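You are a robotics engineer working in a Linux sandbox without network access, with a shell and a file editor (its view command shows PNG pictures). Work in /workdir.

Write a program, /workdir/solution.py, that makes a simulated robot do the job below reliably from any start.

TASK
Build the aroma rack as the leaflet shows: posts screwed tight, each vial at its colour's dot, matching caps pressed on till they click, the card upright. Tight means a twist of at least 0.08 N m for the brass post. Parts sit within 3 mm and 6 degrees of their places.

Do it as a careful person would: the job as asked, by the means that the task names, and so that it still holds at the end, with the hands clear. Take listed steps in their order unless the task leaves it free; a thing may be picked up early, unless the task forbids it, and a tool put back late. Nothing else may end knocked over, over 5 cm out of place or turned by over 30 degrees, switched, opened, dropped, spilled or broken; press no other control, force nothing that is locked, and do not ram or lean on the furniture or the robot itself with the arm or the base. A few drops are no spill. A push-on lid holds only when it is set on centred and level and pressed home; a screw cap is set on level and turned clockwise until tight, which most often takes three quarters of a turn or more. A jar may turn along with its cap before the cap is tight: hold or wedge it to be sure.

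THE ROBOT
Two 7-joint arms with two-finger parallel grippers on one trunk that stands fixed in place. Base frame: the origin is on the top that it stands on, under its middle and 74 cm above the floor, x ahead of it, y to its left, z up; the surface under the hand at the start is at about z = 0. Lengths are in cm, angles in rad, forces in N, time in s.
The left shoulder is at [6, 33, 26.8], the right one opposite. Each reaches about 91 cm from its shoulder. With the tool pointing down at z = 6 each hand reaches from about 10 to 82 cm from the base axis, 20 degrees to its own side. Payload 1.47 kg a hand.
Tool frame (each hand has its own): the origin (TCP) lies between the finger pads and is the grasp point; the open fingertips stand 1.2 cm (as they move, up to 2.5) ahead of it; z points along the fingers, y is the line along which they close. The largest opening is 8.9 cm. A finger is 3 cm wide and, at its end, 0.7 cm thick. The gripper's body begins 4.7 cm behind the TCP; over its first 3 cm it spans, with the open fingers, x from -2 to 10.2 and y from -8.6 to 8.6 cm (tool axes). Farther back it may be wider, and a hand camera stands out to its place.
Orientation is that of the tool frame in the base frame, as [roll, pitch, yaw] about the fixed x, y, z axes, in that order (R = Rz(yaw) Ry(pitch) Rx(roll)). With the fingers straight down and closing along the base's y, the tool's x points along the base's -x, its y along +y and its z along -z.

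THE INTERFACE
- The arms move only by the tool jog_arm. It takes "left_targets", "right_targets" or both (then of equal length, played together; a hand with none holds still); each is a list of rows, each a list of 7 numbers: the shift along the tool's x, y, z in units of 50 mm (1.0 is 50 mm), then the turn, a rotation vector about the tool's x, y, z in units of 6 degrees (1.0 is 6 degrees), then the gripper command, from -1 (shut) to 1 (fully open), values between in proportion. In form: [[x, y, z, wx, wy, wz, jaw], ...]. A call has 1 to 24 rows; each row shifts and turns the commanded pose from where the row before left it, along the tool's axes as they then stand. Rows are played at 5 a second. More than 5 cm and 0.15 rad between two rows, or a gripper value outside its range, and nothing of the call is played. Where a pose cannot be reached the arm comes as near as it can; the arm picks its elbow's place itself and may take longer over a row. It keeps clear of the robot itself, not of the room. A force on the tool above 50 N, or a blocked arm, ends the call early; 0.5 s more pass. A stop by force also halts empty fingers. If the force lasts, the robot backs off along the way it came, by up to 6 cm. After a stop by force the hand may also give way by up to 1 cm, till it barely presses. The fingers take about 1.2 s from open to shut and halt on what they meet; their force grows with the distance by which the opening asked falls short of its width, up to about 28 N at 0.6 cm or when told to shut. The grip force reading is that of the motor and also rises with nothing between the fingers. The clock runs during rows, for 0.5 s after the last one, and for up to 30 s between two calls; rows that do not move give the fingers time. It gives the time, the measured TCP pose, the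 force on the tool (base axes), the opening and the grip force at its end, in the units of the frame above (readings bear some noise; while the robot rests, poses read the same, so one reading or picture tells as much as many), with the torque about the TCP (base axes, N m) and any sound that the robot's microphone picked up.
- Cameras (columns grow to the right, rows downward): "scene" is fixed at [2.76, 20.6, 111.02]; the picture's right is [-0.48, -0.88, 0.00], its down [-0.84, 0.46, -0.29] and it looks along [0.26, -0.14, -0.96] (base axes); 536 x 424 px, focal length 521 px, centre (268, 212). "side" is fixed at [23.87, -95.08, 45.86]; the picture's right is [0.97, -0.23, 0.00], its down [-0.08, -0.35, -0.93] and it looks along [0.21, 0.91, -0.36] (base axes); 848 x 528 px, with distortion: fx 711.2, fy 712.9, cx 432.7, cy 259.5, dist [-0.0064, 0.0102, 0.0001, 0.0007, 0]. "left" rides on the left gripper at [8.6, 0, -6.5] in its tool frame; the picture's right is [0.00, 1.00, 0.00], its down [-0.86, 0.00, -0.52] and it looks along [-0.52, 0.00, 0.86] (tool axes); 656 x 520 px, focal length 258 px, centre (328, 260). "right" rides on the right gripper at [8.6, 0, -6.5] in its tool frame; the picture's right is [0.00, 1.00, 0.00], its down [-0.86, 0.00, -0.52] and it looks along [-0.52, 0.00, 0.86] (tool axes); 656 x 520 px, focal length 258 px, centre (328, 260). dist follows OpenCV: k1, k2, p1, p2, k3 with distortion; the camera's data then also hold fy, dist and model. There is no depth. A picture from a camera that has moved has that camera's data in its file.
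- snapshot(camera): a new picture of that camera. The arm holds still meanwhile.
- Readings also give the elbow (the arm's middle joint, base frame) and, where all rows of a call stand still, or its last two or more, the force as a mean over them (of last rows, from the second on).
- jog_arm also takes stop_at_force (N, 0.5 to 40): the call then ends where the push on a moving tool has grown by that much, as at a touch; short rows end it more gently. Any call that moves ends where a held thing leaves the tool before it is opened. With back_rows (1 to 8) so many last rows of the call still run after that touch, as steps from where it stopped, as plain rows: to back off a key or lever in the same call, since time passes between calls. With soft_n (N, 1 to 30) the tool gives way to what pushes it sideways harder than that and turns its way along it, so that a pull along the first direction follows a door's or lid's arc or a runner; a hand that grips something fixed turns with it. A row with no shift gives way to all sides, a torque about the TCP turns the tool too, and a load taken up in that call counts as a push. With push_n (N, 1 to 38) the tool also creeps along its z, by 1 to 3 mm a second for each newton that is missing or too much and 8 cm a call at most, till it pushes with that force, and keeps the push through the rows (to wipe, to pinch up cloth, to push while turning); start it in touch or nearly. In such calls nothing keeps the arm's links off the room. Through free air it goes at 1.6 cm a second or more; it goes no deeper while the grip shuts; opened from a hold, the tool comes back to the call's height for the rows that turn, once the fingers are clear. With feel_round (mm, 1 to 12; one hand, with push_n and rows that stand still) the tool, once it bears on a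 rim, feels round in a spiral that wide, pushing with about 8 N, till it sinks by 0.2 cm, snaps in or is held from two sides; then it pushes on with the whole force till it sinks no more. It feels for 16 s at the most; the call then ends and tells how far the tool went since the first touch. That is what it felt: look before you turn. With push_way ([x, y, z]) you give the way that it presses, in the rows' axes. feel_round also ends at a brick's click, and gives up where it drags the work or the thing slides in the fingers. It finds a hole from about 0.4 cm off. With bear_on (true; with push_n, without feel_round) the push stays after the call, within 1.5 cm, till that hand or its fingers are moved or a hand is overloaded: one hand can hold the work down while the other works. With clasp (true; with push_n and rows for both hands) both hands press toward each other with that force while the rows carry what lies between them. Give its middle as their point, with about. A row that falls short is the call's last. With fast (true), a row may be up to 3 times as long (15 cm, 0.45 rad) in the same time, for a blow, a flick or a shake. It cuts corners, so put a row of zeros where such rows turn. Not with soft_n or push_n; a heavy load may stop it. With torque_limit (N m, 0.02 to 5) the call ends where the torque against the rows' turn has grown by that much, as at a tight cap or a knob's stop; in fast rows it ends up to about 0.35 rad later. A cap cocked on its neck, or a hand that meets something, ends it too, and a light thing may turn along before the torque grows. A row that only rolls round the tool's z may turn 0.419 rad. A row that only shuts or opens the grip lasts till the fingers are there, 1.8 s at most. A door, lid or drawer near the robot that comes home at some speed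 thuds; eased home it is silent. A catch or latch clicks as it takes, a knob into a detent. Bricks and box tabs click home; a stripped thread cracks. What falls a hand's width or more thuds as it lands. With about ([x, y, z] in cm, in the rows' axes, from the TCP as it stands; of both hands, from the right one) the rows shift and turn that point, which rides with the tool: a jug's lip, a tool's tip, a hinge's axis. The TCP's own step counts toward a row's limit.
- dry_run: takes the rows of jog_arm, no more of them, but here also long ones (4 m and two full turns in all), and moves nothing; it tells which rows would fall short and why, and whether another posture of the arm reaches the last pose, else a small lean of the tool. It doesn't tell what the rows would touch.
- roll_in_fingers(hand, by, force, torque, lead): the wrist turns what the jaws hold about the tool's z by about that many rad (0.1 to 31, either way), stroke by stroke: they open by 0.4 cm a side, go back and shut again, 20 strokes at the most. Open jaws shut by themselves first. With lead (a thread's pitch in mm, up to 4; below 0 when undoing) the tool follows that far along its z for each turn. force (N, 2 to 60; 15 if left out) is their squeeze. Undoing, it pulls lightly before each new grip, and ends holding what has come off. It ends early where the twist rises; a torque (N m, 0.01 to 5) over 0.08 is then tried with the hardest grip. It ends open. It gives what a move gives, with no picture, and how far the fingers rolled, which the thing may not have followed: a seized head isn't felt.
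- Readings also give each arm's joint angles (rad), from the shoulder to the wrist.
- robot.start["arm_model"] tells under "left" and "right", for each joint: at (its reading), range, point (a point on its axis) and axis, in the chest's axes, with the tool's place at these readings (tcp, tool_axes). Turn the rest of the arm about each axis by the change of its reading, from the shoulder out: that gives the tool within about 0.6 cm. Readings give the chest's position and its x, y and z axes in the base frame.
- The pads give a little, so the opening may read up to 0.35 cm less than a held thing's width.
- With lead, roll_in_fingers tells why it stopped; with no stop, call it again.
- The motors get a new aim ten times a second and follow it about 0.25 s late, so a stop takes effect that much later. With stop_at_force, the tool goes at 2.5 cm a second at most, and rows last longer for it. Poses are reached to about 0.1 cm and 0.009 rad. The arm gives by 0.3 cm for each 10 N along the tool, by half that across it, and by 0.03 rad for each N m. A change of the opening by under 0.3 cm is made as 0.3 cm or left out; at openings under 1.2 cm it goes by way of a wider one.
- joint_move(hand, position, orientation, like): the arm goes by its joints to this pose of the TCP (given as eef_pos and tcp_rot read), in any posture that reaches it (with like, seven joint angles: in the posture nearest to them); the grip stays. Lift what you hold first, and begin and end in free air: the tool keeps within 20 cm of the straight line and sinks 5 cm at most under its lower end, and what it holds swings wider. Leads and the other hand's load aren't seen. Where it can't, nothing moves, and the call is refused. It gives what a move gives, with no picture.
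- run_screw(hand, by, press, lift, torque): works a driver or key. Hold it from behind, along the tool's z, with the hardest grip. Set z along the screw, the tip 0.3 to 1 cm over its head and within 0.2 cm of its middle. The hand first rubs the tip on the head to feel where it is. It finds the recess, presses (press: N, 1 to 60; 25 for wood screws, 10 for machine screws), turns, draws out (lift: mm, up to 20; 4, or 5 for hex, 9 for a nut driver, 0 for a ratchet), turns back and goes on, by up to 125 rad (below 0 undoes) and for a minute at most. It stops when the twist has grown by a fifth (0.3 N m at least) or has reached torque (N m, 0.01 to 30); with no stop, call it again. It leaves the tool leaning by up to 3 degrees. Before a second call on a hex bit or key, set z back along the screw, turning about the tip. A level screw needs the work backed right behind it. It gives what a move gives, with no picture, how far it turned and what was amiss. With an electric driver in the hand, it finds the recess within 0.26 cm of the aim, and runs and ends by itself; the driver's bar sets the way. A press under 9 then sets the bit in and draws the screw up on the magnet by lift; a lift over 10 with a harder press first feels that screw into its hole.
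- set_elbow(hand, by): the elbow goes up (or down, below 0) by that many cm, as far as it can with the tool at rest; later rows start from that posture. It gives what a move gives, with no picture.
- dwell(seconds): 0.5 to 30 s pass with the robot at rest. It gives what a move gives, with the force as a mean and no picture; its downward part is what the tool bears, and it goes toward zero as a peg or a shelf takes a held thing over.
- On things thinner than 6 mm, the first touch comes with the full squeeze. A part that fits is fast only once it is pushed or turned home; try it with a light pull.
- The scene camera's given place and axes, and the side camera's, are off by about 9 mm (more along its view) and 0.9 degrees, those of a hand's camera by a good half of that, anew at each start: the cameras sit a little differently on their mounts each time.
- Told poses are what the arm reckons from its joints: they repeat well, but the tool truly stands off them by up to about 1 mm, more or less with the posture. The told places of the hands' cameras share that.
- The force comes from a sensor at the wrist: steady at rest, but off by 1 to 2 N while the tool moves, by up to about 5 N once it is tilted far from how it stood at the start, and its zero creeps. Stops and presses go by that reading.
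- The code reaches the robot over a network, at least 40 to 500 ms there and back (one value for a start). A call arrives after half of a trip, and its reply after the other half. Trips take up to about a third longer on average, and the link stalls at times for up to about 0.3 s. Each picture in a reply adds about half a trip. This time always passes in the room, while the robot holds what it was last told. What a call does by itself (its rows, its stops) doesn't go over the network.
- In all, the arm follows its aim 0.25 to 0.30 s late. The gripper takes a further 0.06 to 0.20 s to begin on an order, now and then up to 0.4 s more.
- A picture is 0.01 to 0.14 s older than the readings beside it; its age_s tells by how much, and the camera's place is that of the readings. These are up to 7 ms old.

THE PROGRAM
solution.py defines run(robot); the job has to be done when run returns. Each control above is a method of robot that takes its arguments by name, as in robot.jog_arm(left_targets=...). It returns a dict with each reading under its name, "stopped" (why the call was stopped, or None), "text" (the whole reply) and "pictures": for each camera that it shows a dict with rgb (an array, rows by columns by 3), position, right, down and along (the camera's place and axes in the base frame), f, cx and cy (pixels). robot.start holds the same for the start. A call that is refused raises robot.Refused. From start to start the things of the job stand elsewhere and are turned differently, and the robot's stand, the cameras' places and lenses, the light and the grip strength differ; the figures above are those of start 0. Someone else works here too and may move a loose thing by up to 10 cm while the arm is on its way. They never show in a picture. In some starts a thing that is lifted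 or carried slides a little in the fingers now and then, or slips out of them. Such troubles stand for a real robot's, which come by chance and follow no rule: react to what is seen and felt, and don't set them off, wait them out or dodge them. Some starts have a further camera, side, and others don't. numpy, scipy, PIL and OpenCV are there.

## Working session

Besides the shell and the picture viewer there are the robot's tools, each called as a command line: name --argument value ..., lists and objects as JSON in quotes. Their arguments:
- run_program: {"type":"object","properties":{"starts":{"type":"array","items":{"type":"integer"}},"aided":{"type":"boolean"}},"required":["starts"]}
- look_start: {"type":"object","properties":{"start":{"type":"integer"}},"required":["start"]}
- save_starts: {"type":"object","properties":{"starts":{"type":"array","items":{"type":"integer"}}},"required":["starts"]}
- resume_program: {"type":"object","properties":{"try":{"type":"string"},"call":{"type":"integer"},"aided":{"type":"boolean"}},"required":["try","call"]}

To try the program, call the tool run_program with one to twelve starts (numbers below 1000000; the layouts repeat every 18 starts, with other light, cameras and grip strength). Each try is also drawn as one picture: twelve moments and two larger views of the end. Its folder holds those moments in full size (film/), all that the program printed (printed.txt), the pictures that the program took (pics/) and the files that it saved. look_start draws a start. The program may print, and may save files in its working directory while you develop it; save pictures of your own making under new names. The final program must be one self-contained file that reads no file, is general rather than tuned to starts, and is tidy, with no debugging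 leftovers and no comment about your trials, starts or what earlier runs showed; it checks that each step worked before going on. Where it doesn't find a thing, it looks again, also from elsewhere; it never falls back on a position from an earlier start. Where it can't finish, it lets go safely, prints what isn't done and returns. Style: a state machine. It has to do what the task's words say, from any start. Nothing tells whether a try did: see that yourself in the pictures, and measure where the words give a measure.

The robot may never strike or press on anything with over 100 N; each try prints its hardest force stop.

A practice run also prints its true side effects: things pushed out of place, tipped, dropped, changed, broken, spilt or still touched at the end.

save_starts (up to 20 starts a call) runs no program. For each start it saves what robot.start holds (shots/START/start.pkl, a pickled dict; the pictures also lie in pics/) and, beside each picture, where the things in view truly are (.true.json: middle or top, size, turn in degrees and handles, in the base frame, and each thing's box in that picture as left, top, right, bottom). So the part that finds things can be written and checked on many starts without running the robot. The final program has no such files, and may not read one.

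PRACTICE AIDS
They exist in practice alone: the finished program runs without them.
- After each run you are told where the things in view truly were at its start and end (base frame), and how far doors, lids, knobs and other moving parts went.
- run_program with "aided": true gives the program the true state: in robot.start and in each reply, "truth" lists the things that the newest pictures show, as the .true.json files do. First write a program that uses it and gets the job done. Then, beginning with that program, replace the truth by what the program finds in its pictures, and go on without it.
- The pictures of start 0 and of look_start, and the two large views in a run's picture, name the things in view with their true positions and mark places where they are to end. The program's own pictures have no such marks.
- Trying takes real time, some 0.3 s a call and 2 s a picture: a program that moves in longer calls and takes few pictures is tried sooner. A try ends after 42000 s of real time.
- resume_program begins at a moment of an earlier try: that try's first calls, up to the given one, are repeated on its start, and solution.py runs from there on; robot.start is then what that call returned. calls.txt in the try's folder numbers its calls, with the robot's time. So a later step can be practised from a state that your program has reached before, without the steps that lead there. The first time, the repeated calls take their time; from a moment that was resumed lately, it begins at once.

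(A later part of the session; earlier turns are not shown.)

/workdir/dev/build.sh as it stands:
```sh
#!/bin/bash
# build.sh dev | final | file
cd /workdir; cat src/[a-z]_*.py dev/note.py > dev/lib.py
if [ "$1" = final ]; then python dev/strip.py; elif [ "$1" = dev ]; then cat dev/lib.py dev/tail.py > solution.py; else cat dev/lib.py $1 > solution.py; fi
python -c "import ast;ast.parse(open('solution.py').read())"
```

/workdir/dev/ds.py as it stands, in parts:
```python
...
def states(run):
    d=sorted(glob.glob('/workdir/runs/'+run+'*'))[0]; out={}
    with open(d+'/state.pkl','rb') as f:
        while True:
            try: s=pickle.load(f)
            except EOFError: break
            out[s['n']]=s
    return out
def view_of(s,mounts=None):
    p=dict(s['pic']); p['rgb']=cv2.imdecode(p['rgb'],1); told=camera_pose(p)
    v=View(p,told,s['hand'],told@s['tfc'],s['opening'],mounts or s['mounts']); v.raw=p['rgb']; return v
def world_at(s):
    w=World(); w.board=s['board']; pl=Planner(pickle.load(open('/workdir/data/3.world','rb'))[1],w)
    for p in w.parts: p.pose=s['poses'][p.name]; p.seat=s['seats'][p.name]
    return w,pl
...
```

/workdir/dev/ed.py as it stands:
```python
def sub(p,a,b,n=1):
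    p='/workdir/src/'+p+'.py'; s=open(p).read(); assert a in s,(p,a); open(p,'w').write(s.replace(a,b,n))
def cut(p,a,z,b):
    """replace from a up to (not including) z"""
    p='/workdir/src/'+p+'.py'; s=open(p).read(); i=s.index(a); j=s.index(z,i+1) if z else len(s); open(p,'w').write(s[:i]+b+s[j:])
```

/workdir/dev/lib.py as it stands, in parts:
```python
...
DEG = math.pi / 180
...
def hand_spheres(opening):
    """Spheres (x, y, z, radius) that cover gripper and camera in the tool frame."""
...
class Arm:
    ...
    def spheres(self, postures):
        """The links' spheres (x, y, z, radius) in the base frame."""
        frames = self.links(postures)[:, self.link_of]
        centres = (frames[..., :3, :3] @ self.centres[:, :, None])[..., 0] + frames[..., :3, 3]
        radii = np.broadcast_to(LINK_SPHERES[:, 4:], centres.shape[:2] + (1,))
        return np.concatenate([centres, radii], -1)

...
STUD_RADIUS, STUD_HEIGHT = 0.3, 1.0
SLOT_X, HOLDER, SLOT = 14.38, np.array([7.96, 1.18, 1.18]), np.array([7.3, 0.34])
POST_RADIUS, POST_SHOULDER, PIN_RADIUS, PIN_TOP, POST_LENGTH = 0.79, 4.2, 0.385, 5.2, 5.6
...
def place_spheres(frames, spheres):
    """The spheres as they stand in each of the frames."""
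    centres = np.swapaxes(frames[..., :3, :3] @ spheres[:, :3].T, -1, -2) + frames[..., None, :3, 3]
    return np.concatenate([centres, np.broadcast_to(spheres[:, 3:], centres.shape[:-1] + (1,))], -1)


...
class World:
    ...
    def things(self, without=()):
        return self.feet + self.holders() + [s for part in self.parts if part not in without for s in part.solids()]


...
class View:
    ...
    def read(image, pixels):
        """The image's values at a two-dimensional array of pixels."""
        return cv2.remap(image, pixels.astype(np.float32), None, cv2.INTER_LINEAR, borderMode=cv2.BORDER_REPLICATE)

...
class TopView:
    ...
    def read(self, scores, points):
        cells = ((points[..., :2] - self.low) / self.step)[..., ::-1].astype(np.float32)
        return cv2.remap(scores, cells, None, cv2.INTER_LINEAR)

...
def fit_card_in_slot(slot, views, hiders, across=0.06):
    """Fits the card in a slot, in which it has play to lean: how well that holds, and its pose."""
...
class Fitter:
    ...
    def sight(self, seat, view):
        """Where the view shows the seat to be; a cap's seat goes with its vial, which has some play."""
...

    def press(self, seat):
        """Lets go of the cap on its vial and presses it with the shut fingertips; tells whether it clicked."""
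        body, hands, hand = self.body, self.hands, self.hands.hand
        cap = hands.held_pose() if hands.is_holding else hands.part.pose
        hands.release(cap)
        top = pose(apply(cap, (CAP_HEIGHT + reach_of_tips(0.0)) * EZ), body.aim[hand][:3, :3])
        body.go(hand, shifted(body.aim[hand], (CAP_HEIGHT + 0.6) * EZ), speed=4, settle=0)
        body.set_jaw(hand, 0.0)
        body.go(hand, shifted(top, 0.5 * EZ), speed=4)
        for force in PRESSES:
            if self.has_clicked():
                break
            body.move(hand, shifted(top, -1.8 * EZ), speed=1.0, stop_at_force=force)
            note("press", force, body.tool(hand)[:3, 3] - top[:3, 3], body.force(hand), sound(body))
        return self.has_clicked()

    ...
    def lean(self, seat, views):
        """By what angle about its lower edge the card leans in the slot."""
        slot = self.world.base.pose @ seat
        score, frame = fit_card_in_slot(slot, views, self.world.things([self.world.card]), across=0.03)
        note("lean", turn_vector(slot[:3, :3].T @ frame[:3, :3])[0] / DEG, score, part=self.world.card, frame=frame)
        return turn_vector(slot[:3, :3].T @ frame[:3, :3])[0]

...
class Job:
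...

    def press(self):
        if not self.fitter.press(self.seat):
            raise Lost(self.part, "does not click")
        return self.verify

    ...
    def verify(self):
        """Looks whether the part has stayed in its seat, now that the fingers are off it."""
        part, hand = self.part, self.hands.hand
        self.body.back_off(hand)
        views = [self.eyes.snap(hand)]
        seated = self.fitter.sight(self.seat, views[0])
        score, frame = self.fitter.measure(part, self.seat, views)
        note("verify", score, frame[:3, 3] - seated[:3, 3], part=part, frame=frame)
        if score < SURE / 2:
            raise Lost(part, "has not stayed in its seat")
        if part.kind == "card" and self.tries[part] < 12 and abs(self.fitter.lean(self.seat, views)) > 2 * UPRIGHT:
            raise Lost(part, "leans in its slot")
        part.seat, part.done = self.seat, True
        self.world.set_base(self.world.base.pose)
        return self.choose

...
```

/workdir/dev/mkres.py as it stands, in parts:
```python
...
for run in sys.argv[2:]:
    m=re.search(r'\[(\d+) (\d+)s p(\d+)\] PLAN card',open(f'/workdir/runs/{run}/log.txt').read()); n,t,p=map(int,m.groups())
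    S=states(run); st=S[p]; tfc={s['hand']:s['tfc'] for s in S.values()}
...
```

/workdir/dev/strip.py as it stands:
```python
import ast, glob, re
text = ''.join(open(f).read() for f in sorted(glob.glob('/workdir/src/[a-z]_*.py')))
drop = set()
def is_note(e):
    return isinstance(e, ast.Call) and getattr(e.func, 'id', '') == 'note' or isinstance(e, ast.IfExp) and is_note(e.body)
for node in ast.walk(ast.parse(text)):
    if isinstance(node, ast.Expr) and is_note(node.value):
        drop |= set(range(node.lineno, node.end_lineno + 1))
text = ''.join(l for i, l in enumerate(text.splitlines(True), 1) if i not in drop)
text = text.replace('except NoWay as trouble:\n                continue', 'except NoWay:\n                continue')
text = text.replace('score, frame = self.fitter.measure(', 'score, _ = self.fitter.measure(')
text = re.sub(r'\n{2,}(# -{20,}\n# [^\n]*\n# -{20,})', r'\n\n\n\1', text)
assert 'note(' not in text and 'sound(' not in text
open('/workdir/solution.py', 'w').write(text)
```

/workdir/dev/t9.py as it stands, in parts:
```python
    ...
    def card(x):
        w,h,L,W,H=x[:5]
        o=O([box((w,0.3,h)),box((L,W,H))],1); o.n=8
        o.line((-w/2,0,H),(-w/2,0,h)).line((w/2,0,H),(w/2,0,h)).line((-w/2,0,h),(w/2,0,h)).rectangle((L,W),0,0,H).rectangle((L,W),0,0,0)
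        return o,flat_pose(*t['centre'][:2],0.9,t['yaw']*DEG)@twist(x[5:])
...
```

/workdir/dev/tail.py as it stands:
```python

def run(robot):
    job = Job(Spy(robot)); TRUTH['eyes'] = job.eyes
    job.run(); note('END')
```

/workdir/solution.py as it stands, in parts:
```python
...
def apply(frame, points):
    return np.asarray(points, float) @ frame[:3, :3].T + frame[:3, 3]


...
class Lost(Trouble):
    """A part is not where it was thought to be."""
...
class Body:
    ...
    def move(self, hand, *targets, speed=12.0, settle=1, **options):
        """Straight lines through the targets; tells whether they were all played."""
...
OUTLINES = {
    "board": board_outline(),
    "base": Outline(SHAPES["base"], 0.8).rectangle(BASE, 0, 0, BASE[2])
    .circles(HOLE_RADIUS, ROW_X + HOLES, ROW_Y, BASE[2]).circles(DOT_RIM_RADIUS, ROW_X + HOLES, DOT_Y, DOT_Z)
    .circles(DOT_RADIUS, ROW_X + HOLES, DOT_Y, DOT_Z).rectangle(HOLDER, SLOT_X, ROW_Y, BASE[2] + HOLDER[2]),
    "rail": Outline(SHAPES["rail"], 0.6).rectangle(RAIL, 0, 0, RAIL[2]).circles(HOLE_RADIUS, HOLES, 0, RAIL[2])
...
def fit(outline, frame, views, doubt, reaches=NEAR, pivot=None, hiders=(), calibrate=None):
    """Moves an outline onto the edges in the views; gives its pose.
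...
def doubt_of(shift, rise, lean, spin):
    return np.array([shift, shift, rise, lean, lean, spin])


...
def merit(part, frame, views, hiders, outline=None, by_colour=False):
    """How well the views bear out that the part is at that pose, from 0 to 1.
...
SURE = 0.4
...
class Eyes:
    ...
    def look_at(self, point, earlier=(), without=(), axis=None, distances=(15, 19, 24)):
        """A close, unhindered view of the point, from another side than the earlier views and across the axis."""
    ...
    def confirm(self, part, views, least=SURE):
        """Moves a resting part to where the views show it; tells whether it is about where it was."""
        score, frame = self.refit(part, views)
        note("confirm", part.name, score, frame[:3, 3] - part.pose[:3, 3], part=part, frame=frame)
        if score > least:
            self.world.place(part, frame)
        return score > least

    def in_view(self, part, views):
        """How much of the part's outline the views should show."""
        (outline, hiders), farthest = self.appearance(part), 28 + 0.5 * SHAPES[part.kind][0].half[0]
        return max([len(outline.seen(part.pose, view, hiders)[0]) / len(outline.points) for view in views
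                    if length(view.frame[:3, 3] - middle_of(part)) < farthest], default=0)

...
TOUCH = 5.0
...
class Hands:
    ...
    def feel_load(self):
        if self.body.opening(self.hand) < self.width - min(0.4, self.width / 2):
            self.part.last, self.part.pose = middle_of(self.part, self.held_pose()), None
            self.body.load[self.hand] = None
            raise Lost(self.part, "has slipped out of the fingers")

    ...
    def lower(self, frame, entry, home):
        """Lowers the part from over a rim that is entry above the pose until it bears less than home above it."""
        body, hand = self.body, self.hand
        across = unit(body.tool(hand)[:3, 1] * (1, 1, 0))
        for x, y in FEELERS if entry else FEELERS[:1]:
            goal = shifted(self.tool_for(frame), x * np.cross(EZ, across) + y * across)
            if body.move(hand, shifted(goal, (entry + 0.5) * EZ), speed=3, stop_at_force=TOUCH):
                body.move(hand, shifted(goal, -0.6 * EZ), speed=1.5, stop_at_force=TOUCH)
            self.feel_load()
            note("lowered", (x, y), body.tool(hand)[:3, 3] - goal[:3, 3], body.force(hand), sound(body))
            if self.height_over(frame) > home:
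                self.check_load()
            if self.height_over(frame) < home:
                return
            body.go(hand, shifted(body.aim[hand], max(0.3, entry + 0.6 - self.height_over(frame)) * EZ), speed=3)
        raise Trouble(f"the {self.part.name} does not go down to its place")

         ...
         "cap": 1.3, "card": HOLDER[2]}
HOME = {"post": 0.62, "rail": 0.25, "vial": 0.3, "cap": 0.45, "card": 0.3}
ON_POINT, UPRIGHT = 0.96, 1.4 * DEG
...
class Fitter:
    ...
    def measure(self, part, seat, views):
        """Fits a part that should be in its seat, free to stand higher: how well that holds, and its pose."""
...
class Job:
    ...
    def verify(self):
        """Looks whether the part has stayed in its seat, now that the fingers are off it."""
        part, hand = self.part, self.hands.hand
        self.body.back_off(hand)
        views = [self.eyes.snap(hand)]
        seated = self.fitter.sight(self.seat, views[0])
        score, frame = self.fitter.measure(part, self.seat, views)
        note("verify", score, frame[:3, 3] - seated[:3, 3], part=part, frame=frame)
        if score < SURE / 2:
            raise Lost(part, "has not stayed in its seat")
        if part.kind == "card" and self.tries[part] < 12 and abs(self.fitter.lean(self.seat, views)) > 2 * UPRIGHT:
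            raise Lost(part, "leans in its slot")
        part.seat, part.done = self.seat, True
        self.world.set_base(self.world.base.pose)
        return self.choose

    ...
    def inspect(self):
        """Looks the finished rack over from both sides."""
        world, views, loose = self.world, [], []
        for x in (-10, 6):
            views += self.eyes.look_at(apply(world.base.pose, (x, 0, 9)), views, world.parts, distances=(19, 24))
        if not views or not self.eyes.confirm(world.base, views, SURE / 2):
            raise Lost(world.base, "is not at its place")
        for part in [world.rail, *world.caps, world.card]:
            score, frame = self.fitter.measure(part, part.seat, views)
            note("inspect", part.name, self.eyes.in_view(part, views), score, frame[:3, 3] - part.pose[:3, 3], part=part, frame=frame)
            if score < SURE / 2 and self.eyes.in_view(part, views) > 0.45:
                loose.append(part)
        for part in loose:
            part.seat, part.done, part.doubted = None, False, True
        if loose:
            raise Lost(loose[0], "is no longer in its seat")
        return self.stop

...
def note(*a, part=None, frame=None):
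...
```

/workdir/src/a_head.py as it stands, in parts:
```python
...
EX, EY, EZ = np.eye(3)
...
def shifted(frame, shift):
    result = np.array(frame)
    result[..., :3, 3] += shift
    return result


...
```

```bash
cd /workdir; cat src/b_arm.py | sed -n 1,70p; sed -n 1,75p src/d_plan.py
```

```text
# ---------------------------------------------------------------------------------------------
# The robot's body: kinematics and covering spheres
# ---------------------------------------------------------------------------------------------

OPEN = 8.9
# Spheres of the right arm's links with all joints at zero, from its foot: link, x, y, z, radius.
# The left arm is its mirror image.
LINK_SPHERES = np.array([
    (1, 0, 0.5, 20, 4.9), (1, 0, 1.0, 26.8, 5.4), (2, 0, 5.0, 26.8, 5.2),
    (2, 0, 9.3, 26.3, 5.2), (2, 0, 9.3, 32.5, 4.8), (2, 0, 9.0, 38.5, 5.0), (2, 0, 4.5, 38.5, 4.9),
    (2, 0, 0, 39, 4.9), (2, 0, 0, 45, 4.7), (3, 1.5, -0.5, 50.5, 4.8), (3, 5.25, 0, 56.1, 5.0),
    (4, 5.25, -4.5, 56.1, 4.8), (4, 5.25, -9, 56.1, 4.8), (4, 1.5, -9, 61, 4.5),
    (4, -2.5, -8.5, 66, 4.6), (4, -2.5, -4.5, 66.5, 4.5), (4, -2.5, 0, 67, 4.6),
    (4, -2.5, 0, 72.5, 4.3), (5, -2.5, -0.5, 77.5, 4.4), (5, -2.5, -5, 81.5, 3.6),
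    (5, -2.5, -8.5, 85.5, 3.4), (5, -2.5, -8.5, 90.3, 4.2), (6, -2.5, -4, 90.3, 4.2),
    (6, -2.5, 0.5, 90.3, 4.3), (6, -6.5, 0, 89.5, 4.2), (6, -10.1, 0, 88.5, 4.4),
    (6, -10.1, 0, 94, 4.2), (6, -10.1, 0, 97.5, 4.2)], float)
FOOT_RADIUS, COLUMN_RADIUS = 6.4, 4.9


def reach_of_tips(opening):
    """How far the fingertips stand ahead of the TCP: they swing on 5.5 cm links."""
    return math.sqrt(5.5 ** 2 - (opening / 2 - 0.89) ** 2) - 3.01


def hand_spheres(opening):
    """Spheres (x, y, z, radius) that cover gripper and camera in the tool frame."""
    tip, pad = reach_of_tips(opening), opening / 2
    finger = [(x, pad + 0.32, tip - back, 0.33) for x in np.linspace(-1.2, 1.2, 5)
              for back in (0.33, 0.8, 1.3)]
    finger += [(x, pad + y, tip - 0.05, 0.05) for x in (-1.45, 1.45) for y in (0.05, 0.6)]
    finger += [(x, pad + 1.1, tip - 1.65, 0.15) for x in (-1.4, -0.5, 0.5, 1.4)]
    finger += [(x, pad + 0.62, tip - back, 0.65) for x in (-0.95, 0, 0.95) for back in (2.1, 3, 3.9)]
    finger += [(0, pad + 1.3, tip - 5.2, 1.4), (0, pad + 2.9, tip - 6.3, 1.2),
               (0, pad + 3.9, tip - 7.2, 1.1)]
    spheres = finger + [(x, -y, z, r) for x, y, z, r in finger]
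    spheres += [(x, y, -6.1, 1.5) for x in (-1.2, 1.2) for y in (-3.7, -1.25, 1.25, 3.7)]
    spheres += [(0, y, z, 3.7) for y in (-1.7, 1.7) for z in (-9.5, -13)]
    spheres += [(8.8, y, -6.9, 1.9) for y in (-0.6, 0.6)] + [(6.6, 0, -8.4, 1.0), (4.6, 0, -9.8, 1.0)]
    return np.array(spheres)


class Arm:
    """Kinematics of one arm; every method takes a batch of postures or poses."""

    def __init__(self, model, chest):
        self.zero = np.array(model["at"], float)
        self.low, self.high = np.array(model["range"], float).T
        self.point = np.array(model["point"], float) + chest
        self.axis = unit(model["axis"])
        axes = Rotation.from_matrix(np.array(model["tool_axes"], float).T).as_matrix()
        self.tcp = pose(np.array(model["tcp"], float) + chest, axes)
        self.cross = np.array([np.cross(axis, -np.eye(3)) for axis in self.axis])
        links = self.links(np.zeros((1, 7)))[0]
        self.point = np.array([apply(f, p) for f, p in zip(links, self.point)])
        self.axis = np.array([f[:3, :3] @ a for f, a in zip(links, self.axis)])
        self.cross = np.array([np.cross(axis, -np.eye(3)) for axis in self.axis])
        self.tcp, self.zero = links[7] @ self.tcp, np.zeros(7)
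        self.foot = self.point[0] * (1, 1, 0)
        self.sense = float(np.sign(self.axis[0, 2]))
        self.wrist_sense = float(np.sign(self.axis[6] @ self.tcp[:3, 2]))
        self.link_of = LINK_SPHERES[:, 0].astype(int)
        self.centres = LINK_SPHERES[:, 1:4] * (1, self.sense, 1) + self.foot

    def links(self, postures):
        """How each link has moved from the zero posture, the fixed foot first."""
        angles = (np.asarray(postures, float) - self.zero)[..., None, None]
        turns = np.eye(3) + np.sin(angles) * self.cross + (1 - np.cos(angles)) * (self.cross @ self.cross)
        steps = np.zeros(turns.shape[:2] + (4, 4))

# ---------------------------------------------------------------------------------------------
# Planning
# ---------------------------------------------------------------------------------------------

PARKED = np.array([1.6, 0.2, -1.7, 0.7, 0.0, 1.7, 0.0])
SINGULAR, JOINT_WEIGHTS, MOST_LEGS = 0.15, (1, 1, 1, 1, 0.7, 0.7, 0.4), 1500
POSTURE_STYLES = ((0, 0, 0), (0.9, -0.8, 0), (-0.9, 0.8, 0), (0, 0, 1.3), (0, 0, -1.3))


class Trouble(Exception):
    """A step did not go as planned; the state machine decides what to do about it."""


class NoWay(Trouble):
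    """An arm cannot get where it should; it has not moved against anything."""


class Lost(Trouble):
    """A part is not where it was thought to be."""

    def __init__(self, part, why):
        super().__init__(f"the {part.name} {why}")
        self.part = part


class Hopeless(Trouble):
    """Trying again would not help."""


class Planner:
    """Finds postures and ways that keep an arm, its hand and its load clear of everything."""

    def __init__(self, start, world):
        chest = np.array(start["chest position"], float)
        self.arms = {hand: Arm(start["arm_model"][hand], chest) for hand in HANDS}
        self.world, self.columns = world, []
        for arm in self.arms.values():
            x, y, _ = arm.foot
            world.feet += [cylinder(FOOT_RADIUS + 0.1, 1.4, x, y), box((6, 6.4, 5), x - 6.7, y, 1.2)]
            self.columns.append(cylinder(COLUMN_RADIUS, 20, x, y))
        world.frame += self.columns
        self.random = np.random.default_rng(0)
        posture, arm = np.array([start["left_joint angles"]], float), self.arms["left"]
        spheres = np.vstack([arm.spheres(posture)[0], place_spheres(arm.tool(posture)[0], hand_spheres(OPEN))])
        world.least_y = max(world.least_y, (spheres[:, 1] + spheres[:, 3]).max() - 58.9)

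    def hand_gaps(self, tools, opening, without=()):
        """The hand's gaps to the ground and to everything else that stands still."""
        spheres = place_spheres(tools, hand_spheres(opening))
        others = np.minimum(clearance(self.world.things(without), spheres, 2.0),
                            clearance(self.world.frame + self.world.room(), spheres, 3.0) - 0.7)
        return clearance(self.world.ground(), spheres, 2.0), others

    def arm_gap(self, hand, postures, opening, other=PARKED):
        """What is left of the margins between the arm and the robot, the room and the things."""
        arm, other_arm = self.arms[hand], self.arms[OTHER[hand]]
        links = arm.spheres(postures)
        gripper = hand_spheres(opening)
        gripper = np.vstack([gripper[gripper[:, 3] > 0.6], (0, 0, 1, 1.8)])
        wrist, gripper = links[:, arm.link_of >= 5], place_spheres(arm.tool(postures), gripper)
        far = np.concatenate([wrist, gripper], 1)
        moving = np.concatenate([links[:, (arm.link_of > 1) & (arm.link_of < 5)], far], 1)
        opposite = np.vstack([other_arm.spheres(other[None])[0],
                              apply(other_arm.tool(other[None])[0], [(3, 0, -5)]).ravel().tolist() + [10]])

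        def least(a, b):
            apart = np.linalg.norm(a[:, :, None, :3] - b[:, None, :, :3], axis=-1)
            return (apart - a[:, :, None, 3] - b[:, None, :, 3]).min((1, 2))

        return np.min([
            clearance(self.world.room(), moving) - 1.5,
            clearance(self.world.ground() + self.world.things(), links[:, arm.link_of >= 3]) - 1.5,
            clearance(self.columns, wrist) - 3.9, clearance(self.columns, gripper) - 2.6,
            clearance(MAST, moving) - 1.5, least(far, links[:, arm.link_of <= 2]) - 2.6,
```

```bash
cd /workdir/dev; cat > t59.py <<'E'
from ds import *
for run,p in (('044_start441',61),('044_start441',70),('044_start443',None),('029_start379',None),('044_start433',None),('029_start384',None)):
    import re
    L=open(f'/workdir/runs/{run}/log.txt').read()
    if p is None:
        p=max((float(m.group(2)),int(m.group(1))) for m in re.finditer(r'in hand[^\n]*tilt [01] est[^\n]*\n\[\d+ \d+s p(\d+)\] lowered \(0.0, 0.0\) \[\s*\S+\s+\S+\s+(0\.[2-9]\d*)\s*\]',L[:L.index('PLAN rail')]))[1]
    s=states(run)[p]; w,pl=world_at(s); v=view_of(s); hand=s['hand']; q=np.array(s['q'][hand])[None]; arm=pl.arms[hand]
    t=v.tool; low=t[2,3]-3.68 if p!=61 else 0
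    links=arm.spheres(q)[0]; hs=place_spheres(t,hand_spheres(1.6))
    print(run,p,hand,t[:3,3],t[:3,2],'q',q[0])
    print('  link bottoms rel tcp',[(int(k),np.round(c[:2],0).tolist(),round(c[2]-c[3]-t[2,3],1)) for k,c in zip(arm.link_of,links) if k>=5])
    i=np.argsort(hs[:,2]-hs[:,3])[:1]; print('  hand',hand_spheres(1.6)[i],(hs[i,2]-hs[i,3]-t[2,3]))
E
python t59.py; ls ../runs/044_start441 ../runs/044_start441/film; sed -n 210,218p ../runs/044_start441/calls.txt
```

```text
044_start441 61 right [ 37.68 -12.05   4.6 ] [-0.49 -0.85 -0.21] q [ 1.23  1.26 -0.7   1.24  0.08  2.09  2.52]
  link bottoms rel tcp [(5, [36.0, 6.0], np.float64(14.7)), (5, [42.0, 5.0], np.float64(15.7)), (5, [47.0, 4.0], np.float64(15.5)), (5, [51.0, 6.0], np.float64(11.9)), (6, [48.0, 8.0], np.float64(9.3)), (6, [45.0, 10.0], np.float64(6.7)), (6, [48.0, 10.0], np.float64(4.0)), (6, [51.0, 11.0], np.float64(1.2)), (6, [48.0, 6.0], np.float64(0.2)), (6, [46.0, 3.0], np.float64(-0.5))]
  hand [[-1.45 -1.4   2.44  0.05]] [-1.98]
044_start441 70 left [38.48 17.13  9.8 ] [-0.85 -0.49 -0.21] q [-0.58  0.94  0.74  1.77  0.24  1.72 -2.43]
  link bottoms rel tcp [(5, [48.0, 39.0], np.float64(15.0)), (5, [49.0, 40.0], np.float64(10.1)), (5, [51.0, 41.0], np.float64(5.2)), (5, [54.0, 39.0], np.float64(1.1)), (6, [55.0, 36.0], np.float64(3.9)), (6, [56.0, 33.0], np.float64(6.7)), (6, [58.0, 32.0], np.float64(3.7)), (6, [61.0, 30.0], np.float64(1.0)), (6, [56.0, 28.0], np.float64(0.0)), (6, [53.0, 26.0], np.float64(-0.7))]
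  hand [[-1.45 -1.4   2.44  0.05]] [-1.98]
044_start443 31 right [41.5  12.13 16.15] [-0.85  0.49 -0.21] q [ 0.46  0.98  0.06  1.19  1.03  1.86 -2.29]
  link bottoms rel tcp [(5, [49.0, -10.0], np.float64(12.4)), (5, [51.0, -11.0], np.float64(7.7)), (5, [54.0, -12.0], np.float64(3.1)), (5, [57.0, -10.0], np.float64(-0.4)), (6, [58.0, -7.0], np.float64(2.9)), (6, [59.0, -4.0], np.float64(6.1)), (6, [61.0, -2.0], np.float64(3.4)), (6, [64.0, -1.0], np.float64(1.1)), (6, [59.0, 2.0], np.float64(0.2)), (6, [56.0, 4.0], np.float64(-0.6))]
  hand [[-1.45  1.4   2.44  0.05]] [-1.99]
../runs/044_start441:
calls.txt
film
film.png
log.txt
pics
printed.txt
solution.py
state.pkl

../runs/044_start441/film:
00_0s.png
01_43s.png
02_71s.png
03_109s.png
04_173s.png
05_245s.png
06_387s.png
07_537s.png
08_710s.png
09_975s.png
10_1141s.png
11_1310s.png
210 495.0 s joint_move
211 496.2 s dwell
212 496.4 s snapshot
213 499.8 s jog_arm
214 500.0 s snapshot
215 501.3 s jog_arm
216 503.0 s jog_arm
217 506.3 s joint_move
218 509.3 s joint_moveTraceback (most recent call last):
  File "/workdir/dev/t59.py", line 6, in <module>
    p=max((float(m.group(2)),int(m.group(1))) for m in re.finditer(r'in hand[^\n]*tilt [01] est[^\n]*\n\[\d+ \d+s p(\d+)\] lowered \(0.0, 0.0\) \[\s*\S+\s+\S+\s+(0\.[2-9]\d*)\s*\]',L[:L.index('PLAN rail')]))[1]
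      ~~~^^^^^^^^^^^^^^^^^^^^^^^^^^^^^^^^^^^^^^^^^^^^^^^^^^^^^^^^^^^^^^^^^^^^^^^^^^^^^^^^^^^^^^^^^^^^^^^^^^^^^^^^^^^^^^^^^^^^^^^^^^^^^^^^^^^^^^^^^^^^^^^^^^^^^^^^^^^^^^^^^^^^^^^^^^^^^^^^^^^^^^^^^^^^^^^^^^^^^^
ValueError: max() iterable argument is empty
```

```bash
cd /workdir; grep -a "p60\] lowered\|p70\] lowered" runs/044_start441/log.txt | cut -c1-600; cat dev/note.py | head -70
```

```text
[215 500s p60] lowered (0.0, 0.0) [ 0.03 -0.02  0.9 ] [-0.5  0.  -0.4] right joints allow a turn about the tool's z of: [1.222, -6.283] 
[255 566s p70] lowered (0.0, 0.0) [-0.01 -0.01  0.8 ] [-0.7  0.6 -1.7] left joints allow a turn about the tool's z of: [1.396, -6.283] 

import pickle, os, sys
np.set_printoptions(precision=2, suppress=True, linewidth=200)
TRUTH = {}
NAMES = dict(zip(COLOURS, ('cherry', 'lemon', 'mint', 'violet', 'pepper')))
class Spy:
    def __init__(self, robot):
        self._r = robot; self.start = robot.start; self.Refused = robot.Refused; self.n = 0; self.t = 0; self.pics = 0
        TRUTH['spy'] = self
    def __getattr__(self, name):
        f = getattr(self._r, name)
        def g(**k):
            self.n += 1; self.pics += name == 'snapshot'
            try: r = f(**k)
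            except self.Refused as e:
                if name == 'joint_move':
                    b = TRUTH['eyes'].body
                    note('REFUSED', k['hand'], 'from', b.posture(k['hand']), 'like', np.array(k['like']), 'at', np.array(k['position']), 'other', b.posture(OTHER[k['hand']]), b.opening(k['hand']))
                raise
            self.t = r.get('t', self.t)
            if r.get('truth'): TRUTH['now'] = r['truth']
            if name == 'snapshot' and 'eyes' in TRUTH:
                e = TRUTH['eyes']; h = k['camera']; p = dict(r['pictures'][h]); p['rgb'] = cv2.imencode('.png', np.asarray(p['rgb']))[1]
                with open('state.pkl', 'ab') as f_:
                    pickle.dump(dict(n=self.pics, hand=h, pic=p, mounts=dict(e.mounts), tfc=e.tool_from_camera[h], opening=e.body.opening(h), board=e.world.board,
                        poses={q.name: q.pose for q in e.world.parts}, seats={q.name: q.seat for q in e.world.parts}, truth=r.get('truth'), load=e.body.load[h] and (e.body.load[h][0].name, e.body.load[h][1]),
                        q={x: e.body.posture(x) for x in HANDS}), f_)
            return r
        return g
def note(*a, part=None, frame=None):
    extra = ''
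    if part is not None and 'now' in TRUTH:
        name = {'vial': NAMES.get(part.colour), 'cap': part.colour}.get(part.kind, part.kind)
        c = middle_of(part, frame)
        ts = [t for t in TRUTH['now'] if name in t['name']]
        if ts:
            t = min(ts, key=lambda t: length(c - t['centre'])); extra = f"| err {c - t['centre']} tilt {t['tilt']} est {tilt(frame)/DEG:.1f}"
            if a[0] == 'in hand':
                b = TRUTH['eyes'].body; h = [h for h in HANDS if b.load[h]][0]; extra += f" true in hand {apply(inverse(b.tool(h)), t['centre'])}"
    s = TRUTH.get('spy')
    if s is None: return
    with open('log.txt', 'a') as f_:
        print(' '.join(str(y) for y in [f'[{s.n} {s.t:.0f}s p{s.pics}]', *[f'{x:.2f}' if isinstance(x, (float, np.floating)) else x for x in a], extra]).replace('\n', ''), file=f_)

def sound(body):
    known = ('left_', 'right_', 'chest', 't:')
    return ' | '.join(l for l in body.reading['text'].splitlines() if not l.startswith(known) and not l.startswith('stopped in row'))
```

```bash
cd /workdir/dev; cat > _e.py <<'E'
from ed import *
sub('j_hands','''            if body.move(hand, shifted(goal, (entry + 0.5) * EZ), speed=3, stop_at_force=TOUCH):
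                body.move(hand, shifted(goal, -0.6 * EZ), speed=1.5, stop_at_force=TOUCH)
            self.feel_load()
''','''            for height, speed in ((entry + 0.5, 3), (-0.6, 1.5)):
                body.move(hand, shifted(goal, height * EZ), speed=speed, stop_at_force=TOUCH)
                self.feel_load()
''')
sub('j_hands','''note("lowered", (x, y),''','''note("lowered", (round(float(x), 2), round(float(y), 2)),''')
sub('k_fit','"cap": 0.45, "card": 0.3}','"cap": 0.45, "card": 0.7}')
E
PYTHONPATH=. python _e.py; cp -r ../src ../data/src_044; ./build.sh final; cd ..; wc -l solution.py; awk 'length>120' solution.py; cat src/a_head.py | sed -n 1,40p; cat > dev/unused.py <<'E'
import ast,re,collections
s=open('/workdir/solution.py').read(); t=ast.parse(s)
words=collections.Counter(re.findall(r'[A-Za-z_]\w*',s))
for n in ast.walk(t):
    names=[]
    if isinstance(n,(ast.FunctionDef,ast.ClassDef)): names=[n.name]
    elif isinstance(n,(ast.Import,ast.ImportFrom)): names=[a.asname or a.name for a in n.names]
    elif isinstance(n,ast.Attribute) and isinstance(n.ctx,ast.Store): names=[n.attr]
    elif isinstance(n,ast.Name) and isinstance(n.ctx,ast.Store) and n.id.isupper(): names=[n.id]
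    for x in names:
        if words[x]<2 and not x.startswith('__'): print('unused',x)
for f in ast.walk(t):
    if isinstance(f,ast.FunctionDef):
        st={n.id for n in ast.walk(f) if isinstance(n,ast.Name) and isinstance(n.ctx,ast.Store)}|{a.arg for a in f.args.args}
        ld={n.id for n in ast.walk(f) if isinstance(n,ast.Name) and isinstance(n.ctx,ast.Load)}
        for x in st-ld-{'_','self'}: print('local',f.name,x)
E
python dev/unused.py
```

```text
2646 solution.py
"""Builds the aroma rack: base, posts, rail, vials, caps and card, in the leaflet's order.

Lengths are in cm, angles in rad, forces in N.  A pose is a 4 x 4 matrix in the base frame.
"""
import itertools
import math
from collections import Counter, namedtuple

import cv2
import numpy as np
from scipy.optimize import linear_sum_assignment
from scipy.sparse.csgraph import dijkstra
from scipy.spatial.transform import Rotation

HANDS = ("left", "right")
OTHER = {"left": "right", "right": "left"}
EX, EY, EZ = np.eye(3)
DEG = math.pi / 180


# ---------------------------------------------------------------------------------------------
# Geometry
# ---------------------------------------------------------------------------------------------

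def turn(vector):
    return Rotation.from_rotvec(vector).as_matrix()


def turn_vector(matrix):
    return Rotation.from_matrix(matrix).as_rotvec()


def pose(position=(0, 0, 0), rotation=None):
    result = np.eye(4)
    result[:3, 3] = position
    if rotation is not None:
        result[:3, :3] = rotation
    return result


unused wrap
unused SLOT
local press seat
local lean score
local verify seated
```

```bash
cd /workdir/dev; grep -n "def wrap" -A4 ../src/a_head.py; grep -n "wrap\b" *.py | grep -v "^lib.py" | head -5; grep -n "SLOT\b" ../src/*.py; cat > _e.py <<'E'
from ed import *
import re
s=open('/workdir/src/a_head.py').read(); s=re.sub(r'def wrap\(.*?\n\n\n','',s,1,re.S); open('/workdir/src/a_head.py','w').write(s)
sub('c_world','SLOT_X, HOLDER, SLOT = 14.38, np.array([7.96, 1.18, 1.18]), np.array([7.3, 0.34])','SLOT_X, HOLDER = 14.38, np.array([7.96, 1.18, 1.18])')
sub('k_fit','def press(self, seat):','def press(self):')
sub('z_job','self.fitter.press(self.seat)','self.fitter.press()')
sub('k_fit','score, frame = fit_card_in_slot(slot, views, self.world.things([self.world.card]), across=0.03)','_, frame = fit_card_in_slot(slot, views, self.world.things([self.world.card]), across=0.03)')
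sub('k_fit','/ DEG, score, part=self.world.card','/ DEG, part=self.world.card')
sub('z_job','seated = self.fitter.sight(self.seat, views[0])','self.fitter.sight(self.seat, views[0])')
sub('z_job','frame[:3, 3] - seated[:3, 3], part=part','frame[:3, 3] - (self.world.base.pose @ self.seat)[:3, 3], part=part')
E
PYTHONPATH=. python _e.py; ./build.sh final; python unused.py; cd ..; grep -n "def measure" -A9 solution.py; grep -n "measure(" solution.py; grep -n "#" solution.py | grep -v "# ---" | cut -c1-150
```

```text
73:def wrap(angle):
74-    return (angle + math.pi) % (2 * math.pi) - math.pi
75-
76-
77-def symmetric(*angles):
sol_021.py:72:def wrap(angle):
../src/c_world.py:26:SLOT_X, HOLDER, SLOT = 14.38, np.array([7.96, 1.18, 1.18]), np.array([7.3, 0.34])
2410:    def measure(self, part, seat, views):
2411-        """Fits a part that should be in its seat, free to stand higher: how well that holds, and its pose."""
2412-        frame, hiders = self.world.base.pose @ seat, self.world.things([part])
2413-        outline, doubt = OUTLINES[part.kind], doubt_of(0.03, 0.2, 0.004, 0.003)
2414-        fits = [fit(outline, shifted(frame, rise * EZ), views, doubt, hiders=hiders) for rise in (0.0, 0.5, 1.0)]
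2415-        merits = [merit(part, found, views, hiders) - 0.08 * (found[2, 3] - frame[2, 3]) for found in fits]
2416-        return max(merits), fits[int(np.argmax(merits))]
2417-
2418-
2419-# ---------------------------------------------------------------------------------------------
2410:    def measure(self, part, seat, views):
2572:        score, _ = self.fitter.measure(part, self.seat, views)
2618:            score, _ = self.fitter.measure(part, part.seat, views)
22:# Geometry
130:# The robot's body: kinematics and covering spheres
134:# Spheres of the right arm's links with all joints at zero, from its foot: link, x, y, z, radius.
135:# The left arm is its mirror image.
257:# The kit, the work board and the room
259:# A part's frame has its origin in the middle of its foot and z up; x runs along the base (toward
260:# the card slot), the rail and the card.
273:# The card's coloured dots, which both of its faces bear, and their radius.
494:# Planning
675:# Moving
816:# Pictures, and fitting the parts' outlines to their edges
821:# Each colour's hue in degrees, and the chroma from which it stands out from wood and board.
823:# How far, in cm, one round after the other of a fit looks for edges.
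1066:# Finding the parts in pictures
1071:# Steps along, up and about a fallen part from which it is fitted again.
1075:# Radius, lower and upper end of the coloured stretch of the round parts.
1536:# Looking
1540:# Where the right hand looks over its half of the table (x, y, yaw in degrees); the left mirrors it.
1542:# Places on the right that the survey shows badly or not at all; those on the left mirror them.
1544:# From which sides each camera looks at the base to be calibrated (yaw, pitch, roll in degrees).
1748:# Choosing grips
1842:# Grips with which a part goes into its seat, and for round parts those to stand it up or lay it down.
2073:# Taking and setting down
2077:# How far a held part may have moved: as the fingers shut, while they hold it, and once it has slid.
2078:# The axes are those of the finger pads, with z downward.
2084:# The offsets at which a part that has caught on a rim is lowered again, along and across the pads.
2282:# Fitting parts to the rack
2285:# How far above its seat a part first meets the rack, and how far above it may come to rest.
2420:# The job as a state machine/workdir/dev/_e.py:3: DeprecationWarning: 'count' is passed as positional argument
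  s=open('/workdir/src/a_head.py').read(); s=re.sub(r'def wrap\(.*?\n\n\n','',s,1,re.S); open('/workdir/src/a_head.py','w').write(s)
```

```bash
cd /workdir/dev; cat > _e.py <<'E'
from ed import *
cut('k_fit','    def measure(',None,'''    def presence(self, part, seat, views):
        """How well the views bear out that the part is in its seat, from 0 to 1."""
        frame, hiders = self.world.base.pose @ seat, self.world.things([part])
        outline, doubt = OUTLINES[part.kind], doubt_of(0.03, 0.2, 0.004, 0.003)
        fits = [fit(outline, shifted(frame, rise * EZ), views, doubt, hiders=hiders) for rise in (0.0, 0.5, 1.0)]
        return max(merit(part, found, views, hiders) - 0.08 * (found[2, 3] - frame[2, 3]) for found in fits)
''')
cut('z_job','        score, frame = self.fitter.measure(part, self.seat, views)','            raise Lost(part, "has not stayed','''        note("verify", self.fitter.presence(part, self.seat, views), part=part, frame=self.world.base.pose @ self.seat)
        if self.fitter.presence(part, self.seat, views) < SURE / 2:
''')
cut('z_job','''        world, views, loose = self.world, [], []''','''        for part in loose:''','''        world, eyes, views = self.world, self.eyes, []
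        for x in (-10, 6):
            views += eyes.look_at(apply(world.base.pose, (x, 0, 9)), views, world.parts, distances=(19, 24))
        if not views or not eyes.confirm(world.base, views, SURE / 2):
            raise Lost(world.base, "is not at its place")
        note("inspect", *[self.fitter.presence(part, part.seat, views) for part in [world.rail, *world.caps, world.card]], part=world.card, frame=world.card.pose)
        loose = [part for part in [world.rail, *world.caps, world.card]
                 if eyes.in_view(part, views) > 0.45 and self.fitter.presence(part, part.seat, views) < SURE / 2]
''')
E
PYTHONPATH=. python _e.py; sed -i "/score, _ = self.fitter.measure/d" strip.py; ./build.sh final; python unused.py; cd ..; awk 'length>120' solution.py; grep -n "def verify" -A16 solution.py; grep -n "def inspect" -A18 solution.py; md5sum solution.py; cp solution.py data/final_045.py
```

```text
2565:    def verify(self):
2566-        """Looks whether the part has stayed in its seat, now that the fingers are off it."""
2567-        part, hand = self.part, self.hands.hand
2568-        self.body.back_off(hand)
2569-        views = [self.eyes.snap(hand)]
2570-        self.fitter.sight(self.seat, views[0])
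2571-        if self.fitter.presence(part, self.seat, views) < SURE / 2:
2572-            raise Lost(part, "has not stayed in its seat")
2573-        if part.kind == "card" and self.tries[part] < 12 and abs(self.fitter.lean(self.seat, views)) > 2 * UPRIGHT:
2574-            raise Lost(part, "leans in its slot")
2575-        part.seat, part.done = self.seat, True
2576-        self.world.set_base(self.world.base.pose)
2577-        return self.choose
2578-
2579-    def recover(self):
2580-        """Gets the hand out of the way, with a held part put back where it came from."""
2581-        if self.world.dots is None:
2608:    def inspect(self):
2609-        """Looks the finished rack over from both sides."""
2610-        world, eyes, views = self.world, self.eyes, []
2611-        for x in (-10, 6):
2612-            views += eyes.look_at(apply(world.base.pose, (x, 0, 9)), views, world.parts, distances=(19, 24))
2613-        if not views or not eyes.confirm(world.base, views, SURE / 2):
2614-            raise Lost(world.base, "is not at its place")
2615-        loose = [part for part in [world.rail, *world.caps, world.card]
2616-                 if eyes.in_view(part, views) > 0.45 and self.fitter.presence(part, part.seat, views) < SURE / 2]
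2617-        for part in loose:
2618-            part.seat, part.done, part.doubted = None, False, True
2619-        if loose:
2620-            raise Lost(loose[0], "is no longer in its seat")
2621-        return self.stop
2622-
2623-    def stop(self):
2624-        """Lets go of what is held, takes the hands clear and tells what is not done."""
2625-        hands = self.hands
2626-        steps = [lambda: hands.is_holding and hands.put_back(), lambda: hands.is_holding and hands.put_aside(),
2aa83c60bb4b53f1fe3d5aa88c741d90  solution.py
```

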